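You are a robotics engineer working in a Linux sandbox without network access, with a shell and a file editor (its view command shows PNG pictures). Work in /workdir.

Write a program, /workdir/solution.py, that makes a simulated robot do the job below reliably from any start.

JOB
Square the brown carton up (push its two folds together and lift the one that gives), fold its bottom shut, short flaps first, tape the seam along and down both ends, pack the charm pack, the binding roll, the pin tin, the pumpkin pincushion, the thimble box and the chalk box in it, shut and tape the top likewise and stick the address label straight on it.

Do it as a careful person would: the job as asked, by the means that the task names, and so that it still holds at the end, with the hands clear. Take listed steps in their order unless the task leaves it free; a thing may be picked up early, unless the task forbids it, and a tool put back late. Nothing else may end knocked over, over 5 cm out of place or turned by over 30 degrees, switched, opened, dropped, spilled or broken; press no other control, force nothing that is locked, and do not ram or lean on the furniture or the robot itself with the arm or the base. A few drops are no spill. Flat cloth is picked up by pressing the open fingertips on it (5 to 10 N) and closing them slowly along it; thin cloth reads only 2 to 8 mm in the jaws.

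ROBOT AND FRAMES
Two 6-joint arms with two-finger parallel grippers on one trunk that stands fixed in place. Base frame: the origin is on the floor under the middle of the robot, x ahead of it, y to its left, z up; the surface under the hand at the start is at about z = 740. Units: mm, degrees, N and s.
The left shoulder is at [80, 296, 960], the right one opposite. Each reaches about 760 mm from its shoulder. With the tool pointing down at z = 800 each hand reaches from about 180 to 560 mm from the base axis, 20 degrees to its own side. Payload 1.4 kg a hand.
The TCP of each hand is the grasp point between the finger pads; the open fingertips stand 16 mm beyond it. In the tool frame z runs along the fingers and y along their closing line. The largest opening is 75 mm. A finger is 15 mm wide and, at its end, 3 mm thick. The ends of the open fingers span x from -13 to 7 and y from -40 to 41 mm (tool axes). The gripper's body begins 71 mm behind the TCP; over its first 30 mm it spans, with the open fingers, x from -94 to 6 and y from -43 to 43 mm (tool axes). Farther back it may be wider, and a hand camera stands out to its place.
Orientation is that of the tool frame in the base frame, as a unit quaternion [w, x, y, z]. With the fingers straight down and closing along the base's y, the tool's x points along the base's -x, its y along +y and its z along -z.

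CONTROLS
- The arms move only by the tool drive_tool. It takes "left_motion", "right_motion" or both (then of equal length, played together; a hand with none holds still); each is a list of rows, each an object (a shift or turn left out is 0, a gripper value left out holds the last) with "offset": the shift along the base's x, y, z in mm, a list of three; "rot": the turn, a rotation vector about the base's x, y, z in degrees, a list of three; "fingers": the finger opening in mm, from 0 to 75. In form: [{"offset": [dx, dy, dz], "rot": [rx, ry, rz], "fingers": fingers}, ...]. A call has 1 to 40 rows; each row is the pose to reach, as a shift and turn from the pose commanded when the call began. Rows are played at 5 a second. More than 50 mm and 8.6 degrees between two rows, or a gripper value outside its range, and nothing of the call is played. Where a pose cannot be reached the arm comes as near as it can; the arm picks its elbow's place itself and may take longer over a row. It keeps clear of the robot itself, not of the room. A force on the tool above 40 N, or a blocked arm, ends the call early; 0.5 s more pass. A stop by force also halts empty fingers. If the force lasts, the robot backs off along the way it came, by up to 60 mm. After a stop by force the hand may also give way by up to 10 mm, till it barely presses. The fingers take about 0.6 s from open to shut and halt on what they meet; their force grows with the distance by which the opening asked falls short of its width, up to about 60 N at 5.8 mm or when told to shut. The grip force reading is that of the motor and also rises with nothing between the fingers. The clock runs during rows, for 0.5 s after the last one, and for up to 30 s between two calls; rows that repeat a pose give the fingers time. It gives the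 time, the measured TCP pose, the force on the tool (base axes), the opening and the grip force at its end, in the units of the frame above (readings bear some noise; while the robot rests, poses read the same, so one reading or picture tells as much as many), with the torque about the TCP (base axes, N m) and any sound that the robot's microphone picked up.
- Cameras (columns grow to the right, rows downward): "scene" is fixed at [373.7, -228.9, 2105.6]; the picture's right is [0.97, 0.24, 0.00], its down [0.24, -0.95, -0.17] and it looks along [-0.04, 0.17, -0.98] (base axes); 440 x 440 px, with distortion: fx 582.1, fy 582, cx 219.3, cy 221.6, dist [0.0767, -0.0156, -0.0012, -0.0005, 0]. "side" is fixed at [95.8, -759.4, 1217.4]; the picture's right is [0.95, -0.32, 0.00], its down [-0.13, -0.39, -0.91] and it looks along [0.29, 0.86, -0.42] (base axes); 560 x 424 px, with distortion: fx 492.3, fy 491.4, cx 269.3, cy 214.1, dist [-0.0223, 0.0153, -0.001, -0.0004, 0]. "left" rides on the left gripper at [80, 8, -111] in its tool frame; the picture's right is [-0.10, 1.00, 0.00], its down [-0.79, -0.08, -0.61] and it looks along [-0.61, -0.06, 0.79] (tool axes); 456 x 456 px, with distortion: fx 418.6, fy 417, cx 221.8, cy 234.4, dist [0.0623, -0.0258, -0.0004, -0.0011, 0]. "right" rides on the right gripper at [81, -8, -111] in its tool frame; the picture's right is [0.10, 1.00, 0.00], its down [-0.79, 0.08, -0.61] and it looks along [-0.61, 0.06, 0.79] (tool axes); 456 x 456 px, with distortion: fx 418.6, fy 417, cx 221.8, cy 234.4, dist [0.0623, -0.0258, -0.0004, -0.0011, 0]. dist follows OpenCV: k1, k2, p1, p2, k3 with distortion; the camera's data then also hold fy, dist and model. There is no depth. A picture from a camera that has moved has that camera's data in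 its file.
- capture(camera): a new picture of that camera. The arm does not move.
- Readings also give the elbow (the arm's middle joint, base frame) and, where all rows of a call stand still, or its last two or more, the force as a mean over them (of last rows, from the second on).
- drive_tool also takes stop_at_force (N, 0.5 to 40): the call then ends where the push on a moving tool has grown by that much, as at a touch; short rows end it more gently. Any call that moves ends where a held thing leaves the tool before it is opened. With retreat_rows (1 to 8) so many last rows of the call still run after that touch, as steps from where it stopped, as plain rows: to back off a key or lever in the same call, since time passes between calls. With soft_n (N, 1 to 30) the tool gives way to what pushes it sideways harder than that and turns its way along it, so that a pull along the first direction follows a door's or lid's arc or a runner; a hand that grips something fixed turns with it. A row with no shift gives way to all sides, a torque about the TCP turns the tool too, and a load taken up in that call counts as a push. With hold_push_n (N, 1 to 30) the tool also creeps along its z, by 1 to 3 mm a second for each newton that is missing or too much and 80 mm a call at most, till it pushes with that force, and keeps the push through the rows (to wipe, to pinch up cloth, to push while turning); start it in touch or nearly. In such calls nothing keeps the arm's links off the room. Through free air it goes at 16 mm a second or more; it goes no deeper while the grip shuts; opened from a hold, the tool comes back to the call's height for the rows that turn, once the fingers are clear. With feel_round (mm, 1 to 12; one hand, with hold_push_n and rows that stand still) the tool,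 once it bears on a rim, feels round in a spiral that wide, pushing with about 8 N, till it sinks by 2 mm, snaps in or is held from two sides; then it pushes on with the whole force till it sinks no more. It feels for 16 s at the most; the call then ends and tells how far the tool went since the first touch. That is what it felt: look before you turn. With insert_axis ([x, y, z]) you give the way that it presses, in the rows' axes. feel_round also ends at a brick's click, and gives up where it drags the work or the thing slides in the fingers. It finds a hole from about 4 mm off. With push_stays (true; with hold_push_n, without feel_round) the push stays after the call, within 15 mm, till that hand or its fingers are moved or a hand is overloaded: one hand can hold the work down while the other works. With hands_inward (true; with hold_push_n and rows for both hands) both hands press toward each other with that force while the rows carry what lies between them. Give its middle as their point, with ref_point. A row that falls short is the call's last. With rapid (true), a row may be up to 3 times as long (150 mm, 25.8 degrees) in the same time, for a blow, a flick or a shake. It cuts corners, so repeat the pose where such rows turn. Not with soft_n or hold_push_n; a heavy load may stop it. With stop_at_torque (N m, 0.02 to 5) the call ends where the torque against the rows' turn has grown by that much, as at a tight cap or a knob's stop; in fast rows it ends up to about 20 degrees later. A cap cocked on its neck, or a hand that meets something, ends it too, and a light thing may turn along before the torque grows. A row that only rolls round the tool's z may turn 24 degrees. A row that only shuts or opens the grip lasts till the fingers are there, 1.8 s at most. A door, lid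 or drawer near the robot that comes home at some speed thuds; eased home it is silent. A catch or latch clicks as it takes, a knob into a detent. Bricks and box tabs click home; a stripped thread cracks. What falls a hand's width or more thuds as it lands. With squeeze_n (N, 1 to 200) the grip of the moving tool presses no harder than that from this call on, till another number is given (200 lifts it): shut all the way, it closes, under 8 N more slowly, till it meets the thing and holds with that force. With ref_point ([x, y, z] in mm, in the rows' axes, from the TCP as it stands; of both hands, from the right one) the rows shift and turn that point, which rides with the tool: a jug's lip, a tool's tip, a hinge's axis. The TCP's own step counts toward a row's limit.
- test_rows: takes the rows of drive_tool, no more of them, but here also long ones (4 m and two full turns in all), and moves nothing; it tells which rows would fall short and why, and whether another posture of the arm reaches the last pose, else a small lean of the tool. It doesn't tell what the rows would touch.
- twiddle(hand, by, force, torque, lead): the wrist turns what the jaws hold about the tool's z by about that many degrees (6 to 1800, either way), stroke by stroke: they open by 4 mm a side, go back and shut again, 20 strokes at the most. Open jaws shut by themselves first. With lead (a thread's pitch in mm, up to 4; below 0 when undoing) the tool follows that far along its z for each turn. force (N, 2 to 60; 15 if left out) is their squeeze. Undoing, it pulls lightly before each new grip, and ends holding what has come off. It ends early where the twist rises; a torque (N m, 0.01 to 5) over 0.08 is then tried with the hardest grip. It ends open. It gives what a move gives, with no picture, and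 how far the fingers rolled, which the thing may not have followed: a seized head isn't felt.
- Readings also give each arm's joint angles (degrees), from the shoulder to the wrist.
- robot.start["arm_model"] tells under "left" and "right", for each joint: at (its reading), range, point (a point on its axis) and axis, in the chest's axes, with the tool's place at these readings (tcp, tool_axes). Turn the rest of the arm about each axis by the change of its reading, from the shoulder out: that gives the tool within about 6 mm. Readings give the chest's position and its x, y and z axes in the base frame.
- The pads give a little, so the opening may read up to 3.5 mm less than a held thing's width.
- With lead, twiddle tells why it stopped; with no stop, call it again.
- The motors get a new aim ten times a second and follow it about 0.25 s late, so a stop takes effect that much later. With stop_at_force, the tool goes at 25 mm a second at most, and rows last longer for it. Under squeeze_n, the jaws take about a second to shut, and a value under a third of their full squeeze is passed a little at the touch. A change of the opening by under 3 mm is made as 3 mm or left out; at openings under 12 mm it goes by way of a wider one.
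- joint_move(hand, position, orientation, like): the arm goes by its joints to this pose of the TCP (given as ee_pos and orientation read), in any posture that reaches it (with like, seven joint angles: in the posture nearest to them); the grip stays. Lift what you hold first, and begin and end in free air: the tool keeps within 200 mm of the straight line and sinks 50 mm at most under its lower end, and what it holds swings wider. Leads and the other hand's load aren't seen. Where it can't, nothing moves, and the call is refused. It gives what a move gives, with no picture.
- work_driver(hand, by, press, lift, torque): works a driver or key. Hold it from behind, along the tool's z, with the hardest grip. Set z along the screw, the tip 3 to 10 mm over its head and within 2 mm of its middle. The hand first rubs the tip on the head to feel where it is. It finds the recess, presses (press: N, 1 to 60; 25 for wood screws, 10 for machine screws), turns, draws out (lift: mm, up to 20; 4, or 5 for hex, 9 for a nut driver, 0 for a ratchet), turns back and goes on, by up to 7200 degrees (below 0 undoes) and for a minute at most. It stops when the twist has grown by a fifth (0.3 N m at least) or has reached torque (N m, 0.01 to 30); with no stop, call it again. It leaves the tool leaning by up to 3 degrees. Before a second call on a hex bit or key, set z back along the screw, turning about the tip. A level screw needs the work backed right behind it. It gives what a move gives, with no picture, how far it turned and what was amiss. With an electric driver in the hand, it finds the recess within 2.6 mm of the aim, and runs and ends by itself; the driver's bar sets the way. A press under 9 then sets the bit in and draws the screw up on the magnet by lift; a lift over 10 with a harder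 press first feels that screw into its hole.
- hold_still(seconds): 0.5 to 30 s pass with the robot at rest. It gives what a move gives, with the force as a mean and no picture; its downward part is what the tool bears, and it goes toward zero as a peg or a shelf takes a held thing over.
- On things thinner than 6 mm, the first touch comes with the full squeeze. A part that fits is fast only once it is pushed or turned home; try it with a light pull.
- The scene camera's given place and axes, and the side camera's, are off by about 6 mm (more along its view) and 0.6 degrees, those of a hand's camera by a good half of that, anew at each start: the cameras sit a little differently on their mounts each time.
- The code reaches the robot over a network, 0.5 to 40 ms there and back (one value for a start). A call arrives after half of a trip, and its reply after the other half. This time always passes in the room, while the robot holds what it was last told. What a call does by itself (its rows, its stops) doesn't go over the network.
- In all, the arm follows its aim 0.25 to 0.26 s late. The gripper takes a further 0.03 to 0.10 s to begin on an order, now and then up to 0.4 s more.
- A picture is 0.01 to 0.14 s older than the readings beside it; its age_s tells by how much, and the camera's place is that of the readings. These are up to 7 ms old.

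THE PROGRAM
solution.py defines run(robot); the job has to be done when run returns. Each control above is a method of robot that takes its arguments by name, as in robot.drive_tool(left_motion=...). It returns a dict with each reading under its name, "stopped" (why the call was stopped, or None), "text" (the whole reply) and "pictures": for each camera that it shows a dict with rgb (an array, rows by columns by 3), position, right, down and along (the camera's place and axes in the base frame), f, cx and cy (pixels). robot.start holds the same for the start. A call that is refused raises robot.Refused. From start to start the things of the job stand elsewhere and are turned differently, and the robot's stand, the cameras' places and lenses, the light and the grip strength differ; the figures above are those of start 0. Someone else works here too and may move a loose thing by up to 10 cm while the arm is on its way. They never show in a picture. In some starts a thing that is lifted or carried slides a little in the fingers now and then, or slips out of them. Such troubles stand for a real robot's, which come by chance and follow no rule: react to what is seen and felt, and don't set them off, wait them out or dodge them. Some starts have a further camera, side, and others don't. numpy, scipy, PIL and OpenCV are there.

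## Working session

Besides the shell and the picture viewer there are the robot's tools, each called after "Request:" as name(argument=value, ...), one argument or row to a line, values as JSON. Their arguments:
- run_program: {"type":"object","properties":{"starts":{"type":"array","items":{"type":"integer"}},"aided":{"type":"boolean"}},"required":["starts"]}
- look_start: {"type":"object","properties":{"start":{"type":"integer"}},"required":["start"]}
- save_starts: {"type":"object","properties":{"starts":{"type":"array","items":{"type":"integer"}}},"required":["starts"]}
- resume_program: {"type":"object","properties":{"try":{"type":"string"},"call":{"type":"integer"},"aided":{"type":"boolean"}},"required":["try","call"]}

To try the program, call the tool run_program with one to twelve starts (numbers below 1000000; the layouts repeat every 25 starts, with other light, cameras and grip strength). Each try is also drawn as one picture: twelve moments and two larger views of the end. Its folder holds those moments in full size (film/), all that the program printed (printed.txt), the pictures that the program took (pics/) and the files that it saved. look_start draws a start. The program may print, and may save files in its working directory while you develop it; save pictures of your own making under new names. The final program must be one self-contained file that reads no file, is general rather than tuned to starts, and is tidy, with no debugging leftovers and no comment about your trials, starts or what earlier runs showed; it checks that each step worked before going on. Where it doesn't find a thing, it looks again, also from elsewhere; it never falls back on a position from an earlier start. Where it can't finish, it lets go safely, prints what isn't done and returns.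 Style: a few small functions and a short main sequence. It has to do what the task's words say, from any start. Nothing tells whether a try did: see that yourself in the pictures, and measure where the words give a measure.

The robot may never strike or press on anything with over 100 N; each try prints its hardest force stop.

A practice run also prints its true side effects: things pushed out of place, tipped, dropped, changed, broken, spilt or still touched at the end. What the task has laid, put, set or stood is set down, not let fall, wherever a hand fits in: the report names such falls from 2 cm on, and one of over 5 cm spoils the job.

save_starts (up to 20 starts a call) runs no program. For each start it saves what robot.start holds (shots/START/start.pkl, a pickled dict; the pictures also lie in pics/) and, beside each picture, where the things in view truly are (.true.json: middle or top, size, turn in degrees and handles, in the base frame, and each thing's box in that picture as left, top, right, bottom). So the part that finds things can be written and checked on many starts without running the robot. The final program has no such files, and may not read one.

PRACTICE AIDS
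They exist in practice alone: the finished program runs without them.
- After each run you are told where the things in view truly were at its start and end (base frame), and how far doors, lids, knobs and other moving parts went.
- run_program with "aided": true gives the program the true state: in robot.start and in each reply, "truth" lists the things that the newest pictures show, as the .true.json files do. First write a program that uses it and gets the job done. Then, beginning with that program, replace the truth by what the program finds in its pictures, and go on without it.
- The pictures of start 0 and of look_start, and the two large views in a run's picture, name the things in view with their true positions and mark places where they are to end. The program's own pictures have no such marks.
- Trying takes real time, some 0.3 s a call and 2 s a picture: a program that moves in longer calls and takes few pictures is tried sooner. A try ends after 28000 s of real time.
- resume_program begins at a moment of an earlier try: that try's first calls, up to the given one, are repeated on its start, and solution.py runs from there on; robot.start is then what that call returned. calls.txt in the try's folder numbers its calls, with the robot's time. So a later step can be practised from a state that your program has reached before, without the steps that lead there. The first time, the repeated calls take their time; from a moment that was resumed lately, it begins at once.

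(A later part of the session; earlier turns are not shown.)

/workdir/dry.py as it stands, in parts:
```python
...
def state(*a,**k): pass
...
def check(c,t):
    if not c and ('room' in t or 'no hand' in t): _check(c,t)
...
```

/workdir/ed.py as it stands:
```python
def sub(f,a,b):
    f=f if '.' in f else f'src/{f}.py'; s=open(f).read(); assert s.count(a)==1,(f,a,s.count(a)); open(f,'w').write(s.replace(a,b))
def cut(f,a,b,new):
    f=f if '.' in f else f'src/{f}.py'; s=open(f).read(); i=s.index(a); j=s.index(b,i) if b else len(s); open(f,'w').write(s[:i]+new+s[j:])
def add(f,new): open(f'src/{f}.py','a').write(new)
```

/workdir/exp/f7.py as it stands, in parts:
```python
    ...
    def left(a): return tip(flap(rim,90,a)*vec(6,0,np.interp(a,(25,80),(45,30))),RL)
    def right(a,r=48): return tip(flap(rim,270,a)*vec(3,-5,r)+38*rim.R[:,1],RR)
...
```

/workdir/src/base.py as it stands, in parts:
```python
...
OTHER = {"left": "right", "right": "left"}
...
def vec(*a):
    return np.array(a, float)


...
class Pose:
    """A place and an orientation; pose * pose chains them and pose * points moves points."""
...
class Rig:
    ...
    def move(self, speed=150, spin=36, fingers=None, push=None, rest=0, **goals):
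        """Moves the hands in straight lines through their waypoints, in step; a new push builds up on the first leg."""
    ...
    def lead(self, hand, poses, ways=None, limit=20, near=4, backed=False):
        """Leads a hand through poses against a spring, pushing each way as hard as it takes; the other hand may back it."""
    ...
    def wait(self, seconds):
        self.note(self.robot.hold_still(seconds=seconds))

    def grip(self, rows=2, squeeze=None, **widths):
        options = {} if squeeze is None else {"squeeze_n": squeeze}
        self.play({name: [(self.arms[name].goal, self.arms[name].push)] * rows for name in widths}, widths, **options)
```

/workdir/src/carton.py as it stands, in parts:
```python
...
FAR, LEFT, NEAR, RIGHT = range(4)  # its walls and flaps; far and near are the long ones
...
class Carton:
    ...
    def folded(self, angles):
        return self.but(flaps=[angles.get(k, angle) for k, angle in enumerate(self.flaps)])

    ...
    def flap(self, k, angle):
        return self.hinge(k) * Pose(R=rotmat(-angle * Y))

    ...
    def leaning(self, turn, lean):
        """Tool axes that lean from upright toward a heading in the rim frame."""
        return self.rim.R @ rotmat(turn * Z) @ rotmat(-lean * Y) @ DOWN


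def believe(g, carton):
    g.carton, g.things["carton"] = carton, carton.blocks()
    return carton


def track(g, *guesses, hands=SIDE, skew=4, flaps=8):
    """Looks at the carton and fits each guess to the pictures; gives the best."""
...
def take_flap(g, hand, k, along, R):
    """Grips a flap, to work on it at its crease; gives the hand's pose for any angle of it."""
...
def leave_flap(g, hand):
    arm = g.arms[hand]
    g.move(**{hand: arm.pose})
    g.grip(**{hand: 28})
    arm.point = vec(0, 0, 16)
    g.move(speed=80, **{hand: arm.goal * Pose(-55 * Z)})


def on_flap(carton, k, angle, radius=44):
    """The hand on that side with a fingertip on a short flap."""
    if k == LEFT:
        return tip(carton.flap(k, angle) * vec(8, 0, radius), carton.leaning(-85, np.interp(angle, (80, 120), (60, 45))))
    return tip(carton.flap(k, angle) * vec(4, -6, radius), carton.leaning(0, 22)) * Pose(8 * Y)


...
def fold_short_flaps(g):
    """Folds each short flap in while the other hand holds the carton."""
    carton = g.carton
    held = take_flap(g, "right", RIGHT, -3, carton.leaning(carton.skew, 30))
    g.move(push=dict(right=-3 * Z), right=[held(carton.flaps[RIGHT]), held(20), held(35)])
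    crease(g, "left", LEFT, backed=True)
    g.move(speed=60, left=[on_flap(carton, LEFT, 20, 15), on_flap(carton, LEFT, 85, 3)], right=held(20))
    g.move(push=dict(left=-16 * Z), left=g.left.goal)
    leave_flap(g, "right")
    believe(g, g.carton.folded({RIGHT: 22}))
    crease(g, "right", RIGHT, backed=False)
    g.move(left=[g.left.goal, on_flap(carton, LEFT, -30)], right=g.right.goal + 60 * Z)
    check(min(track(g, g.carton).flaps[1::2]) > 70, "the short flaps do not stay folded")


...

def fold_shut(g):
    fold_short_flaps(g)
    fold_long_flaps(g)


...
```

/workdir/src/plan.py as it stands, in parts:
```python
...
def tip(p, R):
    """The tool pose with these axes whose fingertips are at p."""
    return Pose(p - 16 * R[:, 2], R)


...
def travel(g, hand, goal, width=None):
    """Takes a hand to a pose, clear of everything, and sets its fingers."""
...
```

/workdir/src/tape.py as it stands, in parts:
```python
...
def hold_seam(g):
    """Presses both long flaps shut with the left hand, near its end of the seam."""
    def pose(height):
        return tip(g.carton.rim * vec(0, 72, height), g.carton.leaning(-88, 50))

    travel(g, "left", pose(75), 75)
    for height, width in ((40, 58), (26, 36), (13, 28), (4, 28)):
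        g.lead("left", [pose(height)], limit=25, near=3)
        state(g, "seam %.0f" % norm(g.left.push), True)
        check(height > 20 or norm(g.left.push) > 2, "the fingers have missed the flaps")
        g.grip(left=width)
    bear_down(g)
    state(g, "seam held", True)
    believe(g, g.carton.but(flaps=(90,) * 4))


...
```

```bash
cd /workdir; ./lg | cut -c1-200; cat exp/u1.py exp/u5.py exp/u6.py
```

```text
== runs/071_start2/
#304 bent w2 carton[362 -189 861] y-58 t90 BB=39 BW=92 FB=-1 LB=92 LW=87 RB=92 RW=87
#308 bent w2 carton[363 -189 862] y-58 t90 BB=70 LB=87 RB=89
#318 bent w2 carton[361 -191 861] y-60 t90 BB=33 BW=90 FB=37 LB=85 LW=89 RB=85
#320 bent w2 carton[361 -190 862] y-60 t90 FB=68 LB=88 RB=88
#332 track [416 -160 861] yaw 29 err [-8.5 -6 0 ] -0.6 skew -1 flaps [30 95 45 90] ['0.47'] carton[362 -190 861] y-60 t90 FB=39 LB=86 RB=85 RW=89
FAILED the long flaps do not stay folded
END 333
def run(robot):
    g = dev0(robot); r=g.right; r.point=vec(0,0,16)
    rim=true_rim(g); T=rim.R[:,1]; g.things={'carton':carton_blocks(rim,90,90)}
    gun1=upright((420,-400,769),62)
    travel(g,'right',gun1*REV+80*Z); g.move(right=gun1*REV+2*Z,speed=60); r.load=(0,0*Z); r.held=np.zeros((0,4)); g.move(right=gun1*REV+2*Z)
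    g.grip(right=55); g.move(right=gun1*REV+100*Z)
    def spot(h,out,z,x=-10): return rim*vec(x,SIDE[h]*(103+out),z-172)
    disc=[Block(rim*Pose((-10,0,-60)),(250,206,300))]
    R={}
    for h in SIDE:
        R[h],v=best(attitudes(h,spot(h,0,80)),lambda R:(room(g.arms[h],tip(spot(h,0,z),R),0,[],disc) for z in(80,140))); log(h,v,R[h][:,2]@rim.R,R[h][:,0]@rim.R)
    def at(out,z): return {h:tip(spot(h,out,z),R[h]) for h in SIDE}
    for h in SIDE: travel(g,h,at(30,80)[h],0)
    g.lead(**way(at(10,80)),near=2); g.move(**at(3,80),speed=30)
    P={h:-SIDE[h]*4*T for h in SIDE}
    g.move(**at(3,80),push=P); snap(g,'side',tag='clamp')
    for z in(92,102,112,122,135):
        g.move(**at(3,z),push=P,speed=20,rest=3); snap(g,'side',tag='z%d'%z)
    for z in(110,95): g.move(**at(3,z),push=P,speed=20); snap(g,'side',tag='z%d'%z)
    g.move(**at(3,95)); g.move(**at(30,95)); snap(g,'side',tag='off')
    keep(g)
def run(robot):
    g = dev0(robot); B={h:g.arms[h].goal for h in SIDE}; P={h:g.arms[h].push*8/4 for h in SIDE}
    N=vec(cos(22),sin(22),0)
    def at(x,z,out=0): return {h:B[h]+((z-80)*Z+(x+10)*N-unit(P[h])*out) for h in SIDE}
    def st(tag):
        snap(g,'side',tag=tag)
    x0,z0=-10,80
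    for (x,z),R,x1,z1 in(((-36,142),179,-20,109),((-42,108),151,-60,105)):
        g.move(**at(x0,z0)); g.move(**way(at(x0,z0,10),at(x,z,10),at(x,z)),speed=50)
        g.move(**at(x,z),push=P); st('clamp')
        g.move(**at(x1,R+9),push=P,speed=25,rest=2); st('up')
        g.move(**way(at(x1+10,R-3),at(x1+30,R*.93),at(x1+53,R*.86)),push=P,speed=25); st('over')
        x0,z0=x1+53,z1
        g.move(**at(x0,z0),push=P,speed=25); st('down')
    g.move(**at(x0,z0)); g.move(**at(x0,z0,40)); st('off')
    keep(g)
def run(robot):
    g = dev0(robot); B={h:g.arms[h].goal for h in SIDE}; P={h:g.arms[h].push for h in SIDE}
    N=vec(cos(22),sin(22),0); T=np.cross(Z,N)
    def at(x,z,out=0,a=0): return {h:tip(B[h]*vec(0,0,16)+((z-109)*Z+(x-33)*N-unit(P[h])*out),rotmat(a*T)@B[h].R) for h in SIDE}
    def st(tag): snap(g,'side',tag=tag)
    x,z,R,x1=-12,92,123,-50
    g.move(**at(33,109)); g.move(**way(at(33,109,10),at(x,z,10,-5),at(x,z,0,-5)),speed=50)
    g.move(**at(x,z,0,-5),push=P); st('clamp')
    g.move(**at(x1,R+12,0,-5),push=P,speed=25,rest=2); st('up')
    g.move(**at(x1,R+12,0,30),push=P,spin=15,rest=2); st('turned')
    g.move(**way(at(x1+10,R-3,0,30),at(x1+25,R*.9,0,30),at(x1+35,R*.8,0,30)),push=P,speed=25); st('over')
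    g.move(**at(x1+35,80,0,30),push=P,speed=25); st('down')
    g.move(**at(x1+35,80,0,30)); g.move(**at(x1+35,80,40,30)); st('off')
    keep(g)
```

```bash
cd /workdir
python3 - <<'E'
from ed import *
f='carton'
sub(f,'g.grip(**{hand: 28})','g.grip(**{hand: 20})')
cut(f,'def on_flap','def fold_shut','''def on_flap(carton, k, angle, radius=46):
    """A hand with a fingertip on a flap: the left one on the left flap, the right one on any other."""
    if k == LEFT:
        return tip(carton.flap(k, angle) * vec(8, 0, radius), carton.leaning(-85, np.interp(angle, (80, 120), (60, 45))))
    return tip(carton.flap(k, angle) * vec(4, -6, radius), carton.leaning(0, 22)) * Pose(8 * Y)


def crease(g, hand, k, most, backed=False):
    """Pushes a flap in with a fingertip and holds it there until its crease has set; it springs back a little."""
    carton = g.carton
    angles = [*np.arange(carton.flaps[k], most, 15)] + [most] * 9
    g.lead(hand, [on_flap(carton, k, angle) for angle in angles], [-carton.flap(k, angle).R[:, 0] for angle in angles], backed=backed)
    state(g, "crease", True)
    g.move(speed=60, **{hand: [g.arms[hand].goal, on_flap(carton, k, most - 60)], OTHER[hand]: g.arms[OTHER[hand]].goal})
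    believe(g, carton.folded({k: most - 35}))


def fold_short_flaps(g):
    """Folds each short flap in past level while the other hand holds the carton."""
    carton = g.carton
    held = take_flap(g, "right", RIGHT, -3, carton.leaning(carton.skew, 30))
    g.move(push=dict(right=-3 * Z), right=[held(carton.flaps[RIGHT]), held(20), held(35)])
    travel(g, "left", on_flap(carton, LEFT, carton.flaps[LEFT] - 30) + 10 * Z, 14)
    crease(g, "left", LEFT, 118, backed=True)
    g.move(speed=60, left=[on_flap(carton, LEFT, 20, 15), on_flap(carton, LEFT, 85, 3)], right=held(15))
    g.move(push=dict(left=-16 * Z), left=g.left.goal)
    leave_flap(g, "right")
    believe(g, g.carton.folded({RIGHT: 13}))
    travel(g, "right", on_flap(carton, RIGHT, -35) + 10 * Z, 14)
    crease(g, "right", RIGHT, 118)
    g.move(left=[g.left.goal, on_flap(carton, LEFT, -30)], right=g.right.goal + 60 * Z)
    check(min(track(g, g.carton).flaps[1::2]) > 70, "the short flaps do not stay folded")


def fold_long_flap(g, k):
    """Bends a long flap in by the left hand's grip, and has the right hand press it shut."""
    carton = g.carton
    held = take_flap(g, "left", k, 82 * (1 - k), carton.leaning(-90, 66))
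    g.move(spin=25, push=dict(left=-10 * Z), left=[held(angle) for angle in (carton.flaps[k], 20, 40)])
    check(g.left.width < 9, "the long flap jams on the short ones")
    g.move(speed=80, right=on_flap(carton, k, 65) + 70 * Z)
    g.move(spin=25, push=dict(left=-10 * Z), left=[held(52), held(65)])
    g.move(speed=80, right=on_flap(carton, k, 62))
    g.move(push=dict(right=-7 * Z), right=on_flap(carton, k, 62))
    leave_flap(g, "left")
    state(g, "handed", True)
    believe(g, carton.folded({k: 62}))
    crease(g, "right", k, 91)
    g.move(right=g.right.goal + 70 * Z)


def fold_long_flaps(g):
    """Folds both long flaps in; the right hand has a finger on each short one until the first covers them."""
    poses = [tip(g.carton.rim * vec(-5, 0, height), g.carton.leaning(0, 30)) for height in (95, 25, 10, -2)]
    travel(g, "right", poses[0], 75)
    g.lead("right", poses[1:], near=2.5)
    for k in (FAR, NEAR):
        fold_long_flap(g, k)
    check(min(track(g, g.carton).flaps[::2]) > 40, "the long flaps do not stay folded")


''')
sub(f,'''    g.move(speed=80, right=on_flap(carton, k, 65) + 70 * Z)
''','''    g.move(speed=80, right=tip(carton.rim * (100 * Z), carton.leaning(0, 22)))
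''')
sub(f,'''    g.move(speed=80, right=on_flap(carton, k, 62))
''','''    g.move(speed=80, fingers=dict(right=14), right=on_flap(carton, k, 62))
''')
sub('tape','((40, 58), (26, 36), (13, 28), (4, 28))','((34, 50), (22, 34), (12, 28), (4, 28))')
E
python3 dry.py 'g.spot=work_spot(g); believe(g,Carton(g.spot+172*Z)); fold_shut(g); tape(g)' ; exp/go 'fold_long_flaps(g); tape(g)' @070_2:293
```

```text
low: 
max s/calls/pics/cpu [342 179  15   4]
runs/070_start2
```

Request:
resume_program(
  try="070_start2",
  call=293,
  aided=true,
)

```text
start 2: the program ran to its end; ended at 707 s after 38 calls; force stops 0; side effects: none; picture: runs/072_start2/film.png
truly, at the start (base frame, mm): brown carton middle [498.0, -199.0, 742.0], turned -112.0 degrees; charm pack middle [481.0, -40.0, 752.0], turned -3.0 degrees; brown carton inside top [457.0, -182.0, 813.0], turned -112.0 degrees; binding roll middle [403.0, 49.0, 759.0], turned 14.0 degrees; pin tin middle [510.0, 64.0, 750.0], turned 35.0 degrees; pumpkin pincushion middle [529.0, 160.0, 756.0], turned -86.0 degrees; thimble box middle [636.0, -56.0, 756.0], turned -116.0 degrees; chalk box middle [632.0, 58.0, 750.0], turned -110.0 degrees; address label middle [722.0, 67.0, 815.0], turned -95.0 degrees; brown carton front bottom flap middle [418.0, -166.0, 742.0], turned to 0.0 degrees (shut 90.0, open 0.0); brown carton left bottom flap middle [433.0, -140.0, 748.0], turned to 0.0 degrees (shut 90.0, open 0.0); brown carton back bottom flap middle [366.0, -296.0, 751.0], turned to 0.0 degrees (shut 90.0, open 0.0); brown carton right bottom flap middle [358.0, -326.0, 744.0], turned to -0.0 degrees (shut 90.0, open 0.0); brown carton left wall middle [510.0, -171.0, 748.0], turned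 to 2.0 degrees (shut 90.0, open 0.0); brown carton back wall middle [446.0, -328.0, 751.0], turned to 178.0 degrees (shut 90.0, open 0.0); brown carton left top flap middle [586.0, -202.0, 748.0], turned to 0.0 degrees (shut 90.0, open 0.0)
truly, at the end (base frame, mm): brown carton middle [290.0, -222.0, 861.0], turned -62.0 degrees; charm pack middle [420.0, 167.0, 752.0], turned -2.0 degrees; brown carton inside top [354.0, -188.0, 906.0], turned -62.0 degrees; binding roll middle [403.0, 49.0, 759.0], turned 14.0 degrees; pin tin middle [510.0, 64.0, 750.0], turned 35.0 degrees; pumpkin pincushion middle [529.0, 160.0, 756.0], turned -86.0 degrees; thimble box middle [639.0, -55.0, 756.0], turned -114.0 degrees; chalk box middle [632.0, 58.0, 750.0], turned -110.0 degrees; address label middle [722.0, 67.0, 815.0], turned -95.0 degrees; brown carton left bottom flap middle [323.0, -132.0, 913.0], turned to 81.8 degrees (shut 90.0, open 0.0); brown carton left wall middle [307.0, -101.0, 861.0], turned to 87.4 degrees (shut 90.0, open 0.0); brown carton back bottom flap middle [401.0, -169.0, 941.0], turned to 35.9 degrees (shut 90.0, open 0.0); brown carton front bottom flap middle [290.0, -222.0, 948.0], turned to -1.2 degrees (shut 90.0, open 0.0); brown carton back wall middle [420.0, -159.0, 861.0], turned to 92.6 degrees (shut 90.0, open 0.0); brown carton right bottom flap middle [388.0, -248.0, 909.0], turned to 88.2 degrees (shut 90.0, open 0.0); brown carton left top flap middle [308.0, -101.0, 779.0], turned to 1.2 degrees (shut 90.0, open 0.0)
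truly, parts that move: brown carton front bottom flap turns from 90 (shut) to 0 (open) degrees: 0 at the start, -1.3 to 0 on the way, -1.2 at the end; brown carton left bottom flap turns from 90 (shut) to 0 (open) degrees: 0 at the start, 0 to 92.5 on the way, 81.8 at the end; brown carton back bottom flap turns from 90 (shut) to 0 (open) degrees: 0 at the start, 0 to 66.6 on the way, 35.9 at the end; brown carton right bottom flap turns from 90 (shut) to 0 (open) degrees: -0 at the start, -0 to 92.1 on the way, 88.2 at the end; brown carton left wall turns from 90 (shut) to 0 (open) degrees: 2 at the start, 2 to 87.8 on the way, 87.4 at the end; brown carton back wall turns from 90 (shut) to 0 (open) degrees: 178 at the start, 92.2 to 178 on the way, 92.6 at the end; brown carton left top flap turns from 90 (shut) to 0 (open) degrees: 0 at the start, 0 to 1.2 on the way, 1.2 at the end; brown carton right wall turns from 90 (shut) to 0 (open) degrees: 87.8 at the start, 87.2 to 87.8 on the way, 87.5 at the end
```

```bash
cd /workdir; ./lg | cut -c1-200
```

```text
== runs/072_start2/
#312 handed carton[320 -205 861] y-59 t90 BB=37 BW=92 FB=-1 LB=82 LW=87 RB=88 RW=87
#325 crease carton[287 -221 861] y-60 t90 BB=36 LB=81
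FAILED the flap is not in the fingers
END 331
```

```bash
cd /workdir
python3 - <<'E'
from ed import *
f='carton'
sub(f,'g.grip(**{hand: 20})','g.grip(**{hand: 28})')
cut(f,'def on_flap','def fold_short_flaps','''def on_flap(carton, k, angle, radius=45):
    """The hand on that side with a fingertip on a short flap."""
    if k == LEFT:
        return tip(carton.flap(k, angle) * vec(8, 0, radius), carton.leaning(-85, np.interp(angle, (80, 120), (60, 45))))
    return tip(carton.flap(k, angle) * vec(4, -6, radius), carton.leaning(0, 22)) * Pose(8 * Y)


def crease(g, hand, k, backed):
    """Pushes a short flap in past level and holds it there until its crease has set."""
    carton = g.carton
    angles = [*np.arange(carton.flaps[k], 118, 15)] + [118] * 9
    travel(g, hand, on_flap(carton, k, angles[0] - 35) + 10 * Z, 14)
    g.lead(hand, [on_flap(carton, k, angle) for angle in angles], [-carton.flap(k, angle).R[:, 0] for angle in angles], backed=backed)
    state(g, "crease", True)
    g.move(speed=60, **{hand: [g.arms[hand].goal, on_flap(carton, k, 55)], OTHER[hand]: g.arms[OTHER[hand]].goal})
    believe(g, carton.folded({k: 84}))


''')
sub(f,'''    travel(g, "left", on_flap(carton, LEFT, carton.flaps[LEFT] - 30) + 10 * Z, 14)
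    crease(g, "left", LEFT, 118, backed=True)''','''    crease(g, "left", LEFT, backed=True)''')
sub(f,'''    travel(g, "right", on_flap(carton, RIGHT, -35) + 10 * Z, 14)
    crease(g, "right", RIGHT, 118)''','''    crease(g, "right", RIGHT, backed=False)''')
cut(f,'def fold_long_flap(','def fold_shut','''def fold_long_flaps(g):
    """Bends each long flap in by the left hand's grip; the right one holds the short flaps down until the first covers them."""
    carton = g.carton
    poses = [tip(carton.rim * vec(-5, 0, height), carton.leaning(0, 30)) for height in (95, 25, 10, -2)]
    travel(g, "right", poses[0], 75)
    g.lead("right", poses[1:], near=2.5)
    for k in (FAR, NEAR):
        held = take_flap(g, "left", k, 82 * (1 - k), carton.leaning(-90, 66))
        g.move(spin=25, push=dict(left=-10 * Z), left=[held(angle) for angle in (carton.flaps[k], 20, 40)])
        check(g.left.width < 9, "the long flap jams on the short ones")
        g.move(speed=80, right=poses[0])
        g.move(spin=25, push=dict(left=-10 * Z), left=[held(53), held(66), held(79)])
        state(g, "bent w%d" % g.left.width, True)
        g.wait(15)
        g.move(push=dict(left=-3 * Z), left=[held(62), held(45)])
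        leave_flap(g, "left")
        believe(g, g.carton.folded({k: 44}))
    check(sum(track(g, g.carton).flaps[::2]) > 64, "the long flaps do not stay folded")


''')
sub('tape','((34, 50), (22, 34), (12, 28), (4, 28))','((40, 58), (26, 36), (13, 28), (4, 28))')
E
python3 dry.py 'g.spot=work_spot(g); believe(g,Carton(g.spot+172*Z)); fold_shut(g); tape(g)' 1 2; exp/go 'fold_long_flaps(g); tape(g)' @070_2:293
```

```text
low: 
max s/calls/pics/cpu [329 150  15   2]
runs/070_start2
```

Request:
resume_program(
  try="070_start2",
  call=293,
  aided=true,
)

```text
start 2: the program ran to its end; ended at 759 s after 48 calls; force stops 0; side effects: none; picture: runs/073_start2/film.png
truly, at the start (base frame, mm): brown carton middle [498.0, -199.0, 742.0], turned -112.0 degrees; charm pack middle [481.0, -40.0, 752.0], turned -3.0 degrees; brown carton inside top [457.0, -182.0, 813.0], turned -112.0 degrees; binding roll middle [403.0, 49.0, 759.0], turned 14.0 degrees; pin tin middle [510.0, 64.0, 750.0], turned 35.0 degrees; pumpkin pincushion middle [529.0, 160.0, 756.0], turned -86.0 degrees; thimble box middle [636.0, -56.0, 756.0], turned -116.0 degrees; chalk box middle [632.0, 58.0, 750.0], turned -110.0 degrees; address label middle [722.0, 67.0, 815.0], turned -95.0 degrees; brown carton front bottom flap middle [418.0, -166.0, 742.0], turned to 0.0 degrees (shut 90.0, open 0.0); brown carton left bottom flap middle [433.0, -140.0, 748.0], turned to 0.0 degrees (shut 90.0, open 0.0); brown carton back bottom flap middle [366.0, -296.0, 751.0], turned to 0.0 degrees (shut 90.0, open 0.0); brown carton right bottom flap middle [358.0, -326.0, 744.0], turned to -0.0 degrees (shut 90.0, open 0.0); brown carton left wall middle [510.0, -171.0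, 748.0], turned to 2.0 degrees (shut 90.0, open 0.0); brown carton back wall middle [446.0, -328.0, 751.0], turned to 178.0 degrees (shut 90.0, open 0.0); brown carton left top flap middle [586.0, -202.0, 748.0], turned to 0.0 degrees (shut 90.0, open 0.0)
truly, at the end (base frame, mm): brown carton middle [361.0, -191.0, 861.0], turned -60.0 degrees; charm pack middle [420.0, 167.0, 752.0], turned -2.0 degrees; brown carton inside top [423.0, -155.0, 906.0], turned -60.0 degrees; binding roll middle [403.0, 49.0, 759.0], turned 14.0 degrees; pin tin middle [510.0, 64.0, 750.0], turned 35.0 degrees; pumpkin pincushion middle [529.0, 160.0, 756.0], turned -86.0 degrees; thimble box middle [639.0, -55.0, 756.0], turned -114.0 degrees; chalk box middle [632.0, 58.0, 750.0], turned -110.0 degrees; address label middle [722.0, 67.0, 815.0], turned -95.0 degrees; red tape gun middle [514.0, -538.0, 769.0], turned 7.0 degrees; swift arm middle [518.0, -693.0, 748.0], turned 0.0 degrees; swift arm middle [518.0, -755.0, 748.0], turned 0.0 degrees; upper swift foot middle [518.0, -820.0, 750.0], turned 0.0 degrees; brown carton right wall middle [474.0, -243.0, 861.0], turned to 89.6 degrees (shut 90.0, open 0.0); brown carton right bottom flap middle [456.0, -213.0, 911.0], turned to 86.3 degrees (shut 90.0, open 0.0); brown carton front top flap middle [361.0, -190.0, 775.0], turned to 0.4 degrees (shut 90.0, open 0.0)
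truly, parts that move: brown carton front bottom flap turns from 90 (shut) to 0 (open) degrees: 0 at the start, -1.3 to 78.4 on the way, 44.6 at the end; brown carton left bottom flap turns from 90 (shut) to 0 (open) degrees: 0 at the start, 0 to 92.8 on the way, 86.5 at the end; brown carton back bottom flap turns from 90 (shut) to 0 (open) degrees: 0 at the start, 0 to 80.3 on the way, 42.7 at the end; brown carton right bottom flap turns from 90 (shut) to 0 (open) degrees: -0 at the start, -0 to 92.4 on the way, 86.3 at the end; brown carton left wall turns from 90 (shut) to 0 (open) degrees: 2 at the start, 2 to 89.7 on the way, 89.6 at the end; brown carton back wall turns from 90 (shut) to 0 (open) degrees: 178 at the start, 90.3 to 178 on the way, 90.4 at the end; brown carton left top flap turns from 90 (shut) to 0 (open) degrees: 0 at the start, 0 to 1.2 on the way, 1.2 at the end; brown carton right wall turns from 90 (shut) to 0 (open) degrees: 87.8 at the start, 87.3 to 89.6 on the way, 89.6 at the end
```

```bash
cd /workdir; ./lg | cut -c1-200
```

```text
== runs/073_start2/
#306 bent w2 carton[363 -188 862] y-58 t90 BB=80 BW=92 FB=-1 LB=88 LW=87 RB=89
#318 bent w2 carton[359 -191 862] y-60 t90 BB=42 BW=90 FB=78 LW=89 RB=88
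#330 track [415 -161 861] yaw 29 err [-8.4 -6.2 0 ] -0.8 skew -2 flaps [44 94 48 90] ['0.50'] carton[361 -191 861] y-60 t90 FB=44 LB=86 RB=86 RW=89
rest [-20 0] 40.0 13.0
shift gun r [490 -533] 10.9
gun [511.5 -532.7 6.4] 0.53 0.53
shift gun r [490 -533] 10.9
#339 took gun 
 #340 drive_tool stopped in row 7 (right hand): the held thing left the tool; the commanded pose is now the measured one ['stopped in row 7 (right hand): the held thing left the tool; the commanded po
FAILED an arm was stopped
END 341
```

```bash
cd /workdir; cat exp/l1.py exp/l2.py; cat mock.py | head -60; ls dry_extra.py
```

```text
def run(robot):
    g = dev0(robot); rim=upright((363,-86,912),22); T=rim.R[:,1]
    L=upright((531,205,815),0); g.things['feeder']=[Block(L*Pose((37,0,-38)),(120,120,75))]
    def st(tag): snap(g,'left','right',tag=tag,show=('address label',))
    travel(g,'right',looking('right',L*vec(-30,0,0),vec(.25,1,-.55),330,-Z))
    H=tip(vec(-30,0,0),rotmat(28*Y)@axes(X,-Y))
    log(joints('left',L*H))
    travel(g,'left',L*H+vec(-30,0,8),30); st('before')
    g.move(left=L*H,speed=40); g.lead(left=[L*H],near=1.5); g.grip(rows=4,left=0,squeeze=15); st('pinched')
    g.move(left=L*H+vec(-10,0,15),speed=20); st('peel')
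    g.move(left=L*H+vec(-20,0,70),speed=30); st('up')
    M=rim*upright((-37,40,9),-90)*Pose(R=rotmat(-5*Y))
    travel(g,'right',looking('right',M.p,vec(.2,1,-.6),300,-Z))
    g.move(left=L*H+vec(-60,0,170)); travel(g,'left',M*H+50*Z); st('over')
    g.move(left=M*H,speed=30); st('down')
    g.grip(left=8); st('open')
    g.move(left=M*H+40*T,speed=30); st('out')
    keep(g)
def run(robot):
    g = dev0(robot); rim=upright((363,-86,912),22); T=rim.R[:,1]
    def st(tag): snap(g,'side',tag=tag,show=('address label','brown carton'))
    H=tip(vec(-30,0,0),rotmat(28*Y)@axes(X,-Y))
    M=rim*upright((-37,40,9),-90)*Pose(R=rotmat(-5*Y))
    R=rim.R@rotmat(20*Z)@rotmat(-25*Y)@DOWN
    def on(s,z): return tip(rim*vec(-37,s,z),R)
    travel(g,'right',on(-15,40),0); g.move(right=on(-15,3),speed=60); g.move(right=on(-15,3),push=dict(right=-8*Z)); st('pressed')
    g.grip(left=8); st('open')
    g.move(left=M*H+20*T,speed=30); st('out20')
    g.move(left=M*H+45*T+5*Z,speed=30); st('out45'); snap(g,'left','right')
    g.move(right=on(35,3),push=dict(right=-8*Z),speed=30); st('wiped')
    g.move(right=on(35,3)); g.move(right=on(0,80)); st('off'); snap(g,'left','right')
    keep(g)
# kinematic stand-in for the robot: follows the rows exactly, stops at the table
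exec(open('/workdir/off.py').read())
class Mock:
    class Refused(Exception): pass
    def __init__(s,n):
        s.start=pickle.load(open(f'/workdir/shots/{n%25}/start.pkl','rb')); s.t=0; s.calls=0; s.shots=0
        s.aim={h:Pose(s.start[h+'_ee_pos'],Rotation.from_quat(np.roll(s.start[h+'_orientation'],-1)).as_matrix()) for h in SIDE}; s.w={h:75. for h in SIDE}
        s.mount={h:s.aim[h].inv()*Pose(p['position'],np.column_stack([p[k] for k in('right','down','along')])) for h in SIDE for p in[s.start['pictures'][h]]}
    def reply(s):
        r=dict(t=s.t,stopped=None,text='t: \nheard: rip, snap' if getattr(s,'noisy',0) else 't:',pictures={}); s.calls+=1
        for h,a in s.aim.items():
            a=a+Z*max(0,TABLE-lowest(DEV.g.arms[h].true(joints(h,a)[0]),0)) if DEV.g else a
            r.update({h+'_ee_pos':a.p,h+'_orientation':np.roll(Rotation.from_matrix(a.R).as_quat(),1),h+'_wrist_force':[0,0,0],h+'_gripper_width':s.w[h]})
        return r
    def drive_tool(s,**k):
        n={len(k[h+'_motion']) for h in SIDE if h+'_motion' in k}; assert len(n)==1 and 1<=max(n)<=40,n; s.t+=.5+.2*max(n)
        for h in SIDE:
            a=s.aim[h]
            for row in k.get(h+'_motion',[]):
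                b=Pose(a.p+row['offset'],rotmat(row['rot'])@a.R); d=b.gap(s.aim[h]); assert d[0]<50 and d[1]<8.6,d
                s.aim[h]=b; s.w[h]=row.get('fingers',s.w[h]); assert 0<=s.w[h]<=75
        return s.reply()
    def joint_move(s,**k): return s.reply()
    def hold_still(s,seconds): s.t+=seconds; return s.reply()
    def capture(s,camera):
        r=dict(text='t:',stopped=None); p=dict(s.start['pictures'][camera]); s.shots+=1
        if camera in SIDE: c=s.aim[camera]*s.mount[camera]; p.update(position=c.p,right=c.R[:,0],down=c.R[:,1],along=c.R[:,2])
        r['pictures']={camera:p}; return r
def layout(s):
    os.makedirs('/tmp/m%d'%os.getpid(),exist_ok=True); os.chdir('/tmp/m%d'%os.getpid()); DEV.g=None; DEV.n=0; m=Mock(s); g=Rig(m); os.chdir('/workdir')
    d=pickle.load(open('v/layouts.pkl','rb'))[s]; e,l=d.pop('edge'); F={n:placed(v) for n,v in d.items()}
    g.table=np.uint8((GRID[...,0]>e)&(GRID[...,1]<l)&(GRID[...,0]<e+700))
    g.things={n:[Block(F[n]*Pose(z[2]/2*Z),z)] for n,(_,z,_) in GOODS.items()}
    g.things.update(carton=[Block(F['carton']*Pose(6*Z),(242,340,12))],gun=bulk('gun',F['gun']),label=[Block(F['label']*Pose((37.5,0,38)),(118,120,76)),Block(F['label']*Pose(75*Z),(90,56,2))],
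      clutter=[Block(Pose((e+436+32*k,l-490,TABLE+28*(k+1))),(32,420,56*(k+1))) for k in range(5)]+[Block(Pose((e+204,l-945,TABLE+20)),(290,170,40))])
    g.play({h:[(PARK[h],0*Z)] for h in SIDE}); return g,F,m
def draw(g,tag='',arms=True,r=3.4):
    im=np.full((int(760/r),int(1150/r),3),40,'uint8'); P=lambda p:np.int32((vec(400,860)-np.asarray(p)[...,1::-1])/r)
    cv2.fillConvexPoly(im,cv2.convexHull(P(GRID[g.table>0])),(70,100,70))
    for n,bs in g.things.items():
        for b in bs: cv2.polylines(im,[cv2.convexHull(P(b.corners))],1,dict(clutter=(150,150,150),gun=(255,60,60),carton=(255,170,60),label=(255,255,255)).get(n,(255,255,0)))
    for h,a in g.arms.items():
        cv2.circle(im,P(shoulder(h)),5,(0,200,255),-1)
        if arms:
            for p,k in zip(*arm_balls(a,a.pose,a.width)): cv2.circle(im,P(p),int(k/r),(0,200,255) if h=='left' else (200,120,255))
    cv2.putText(im,str(tag),(2,14),0,.5,(255,255,255)); return imls: cannot access 'dry_extra.py': No such file or directory
```

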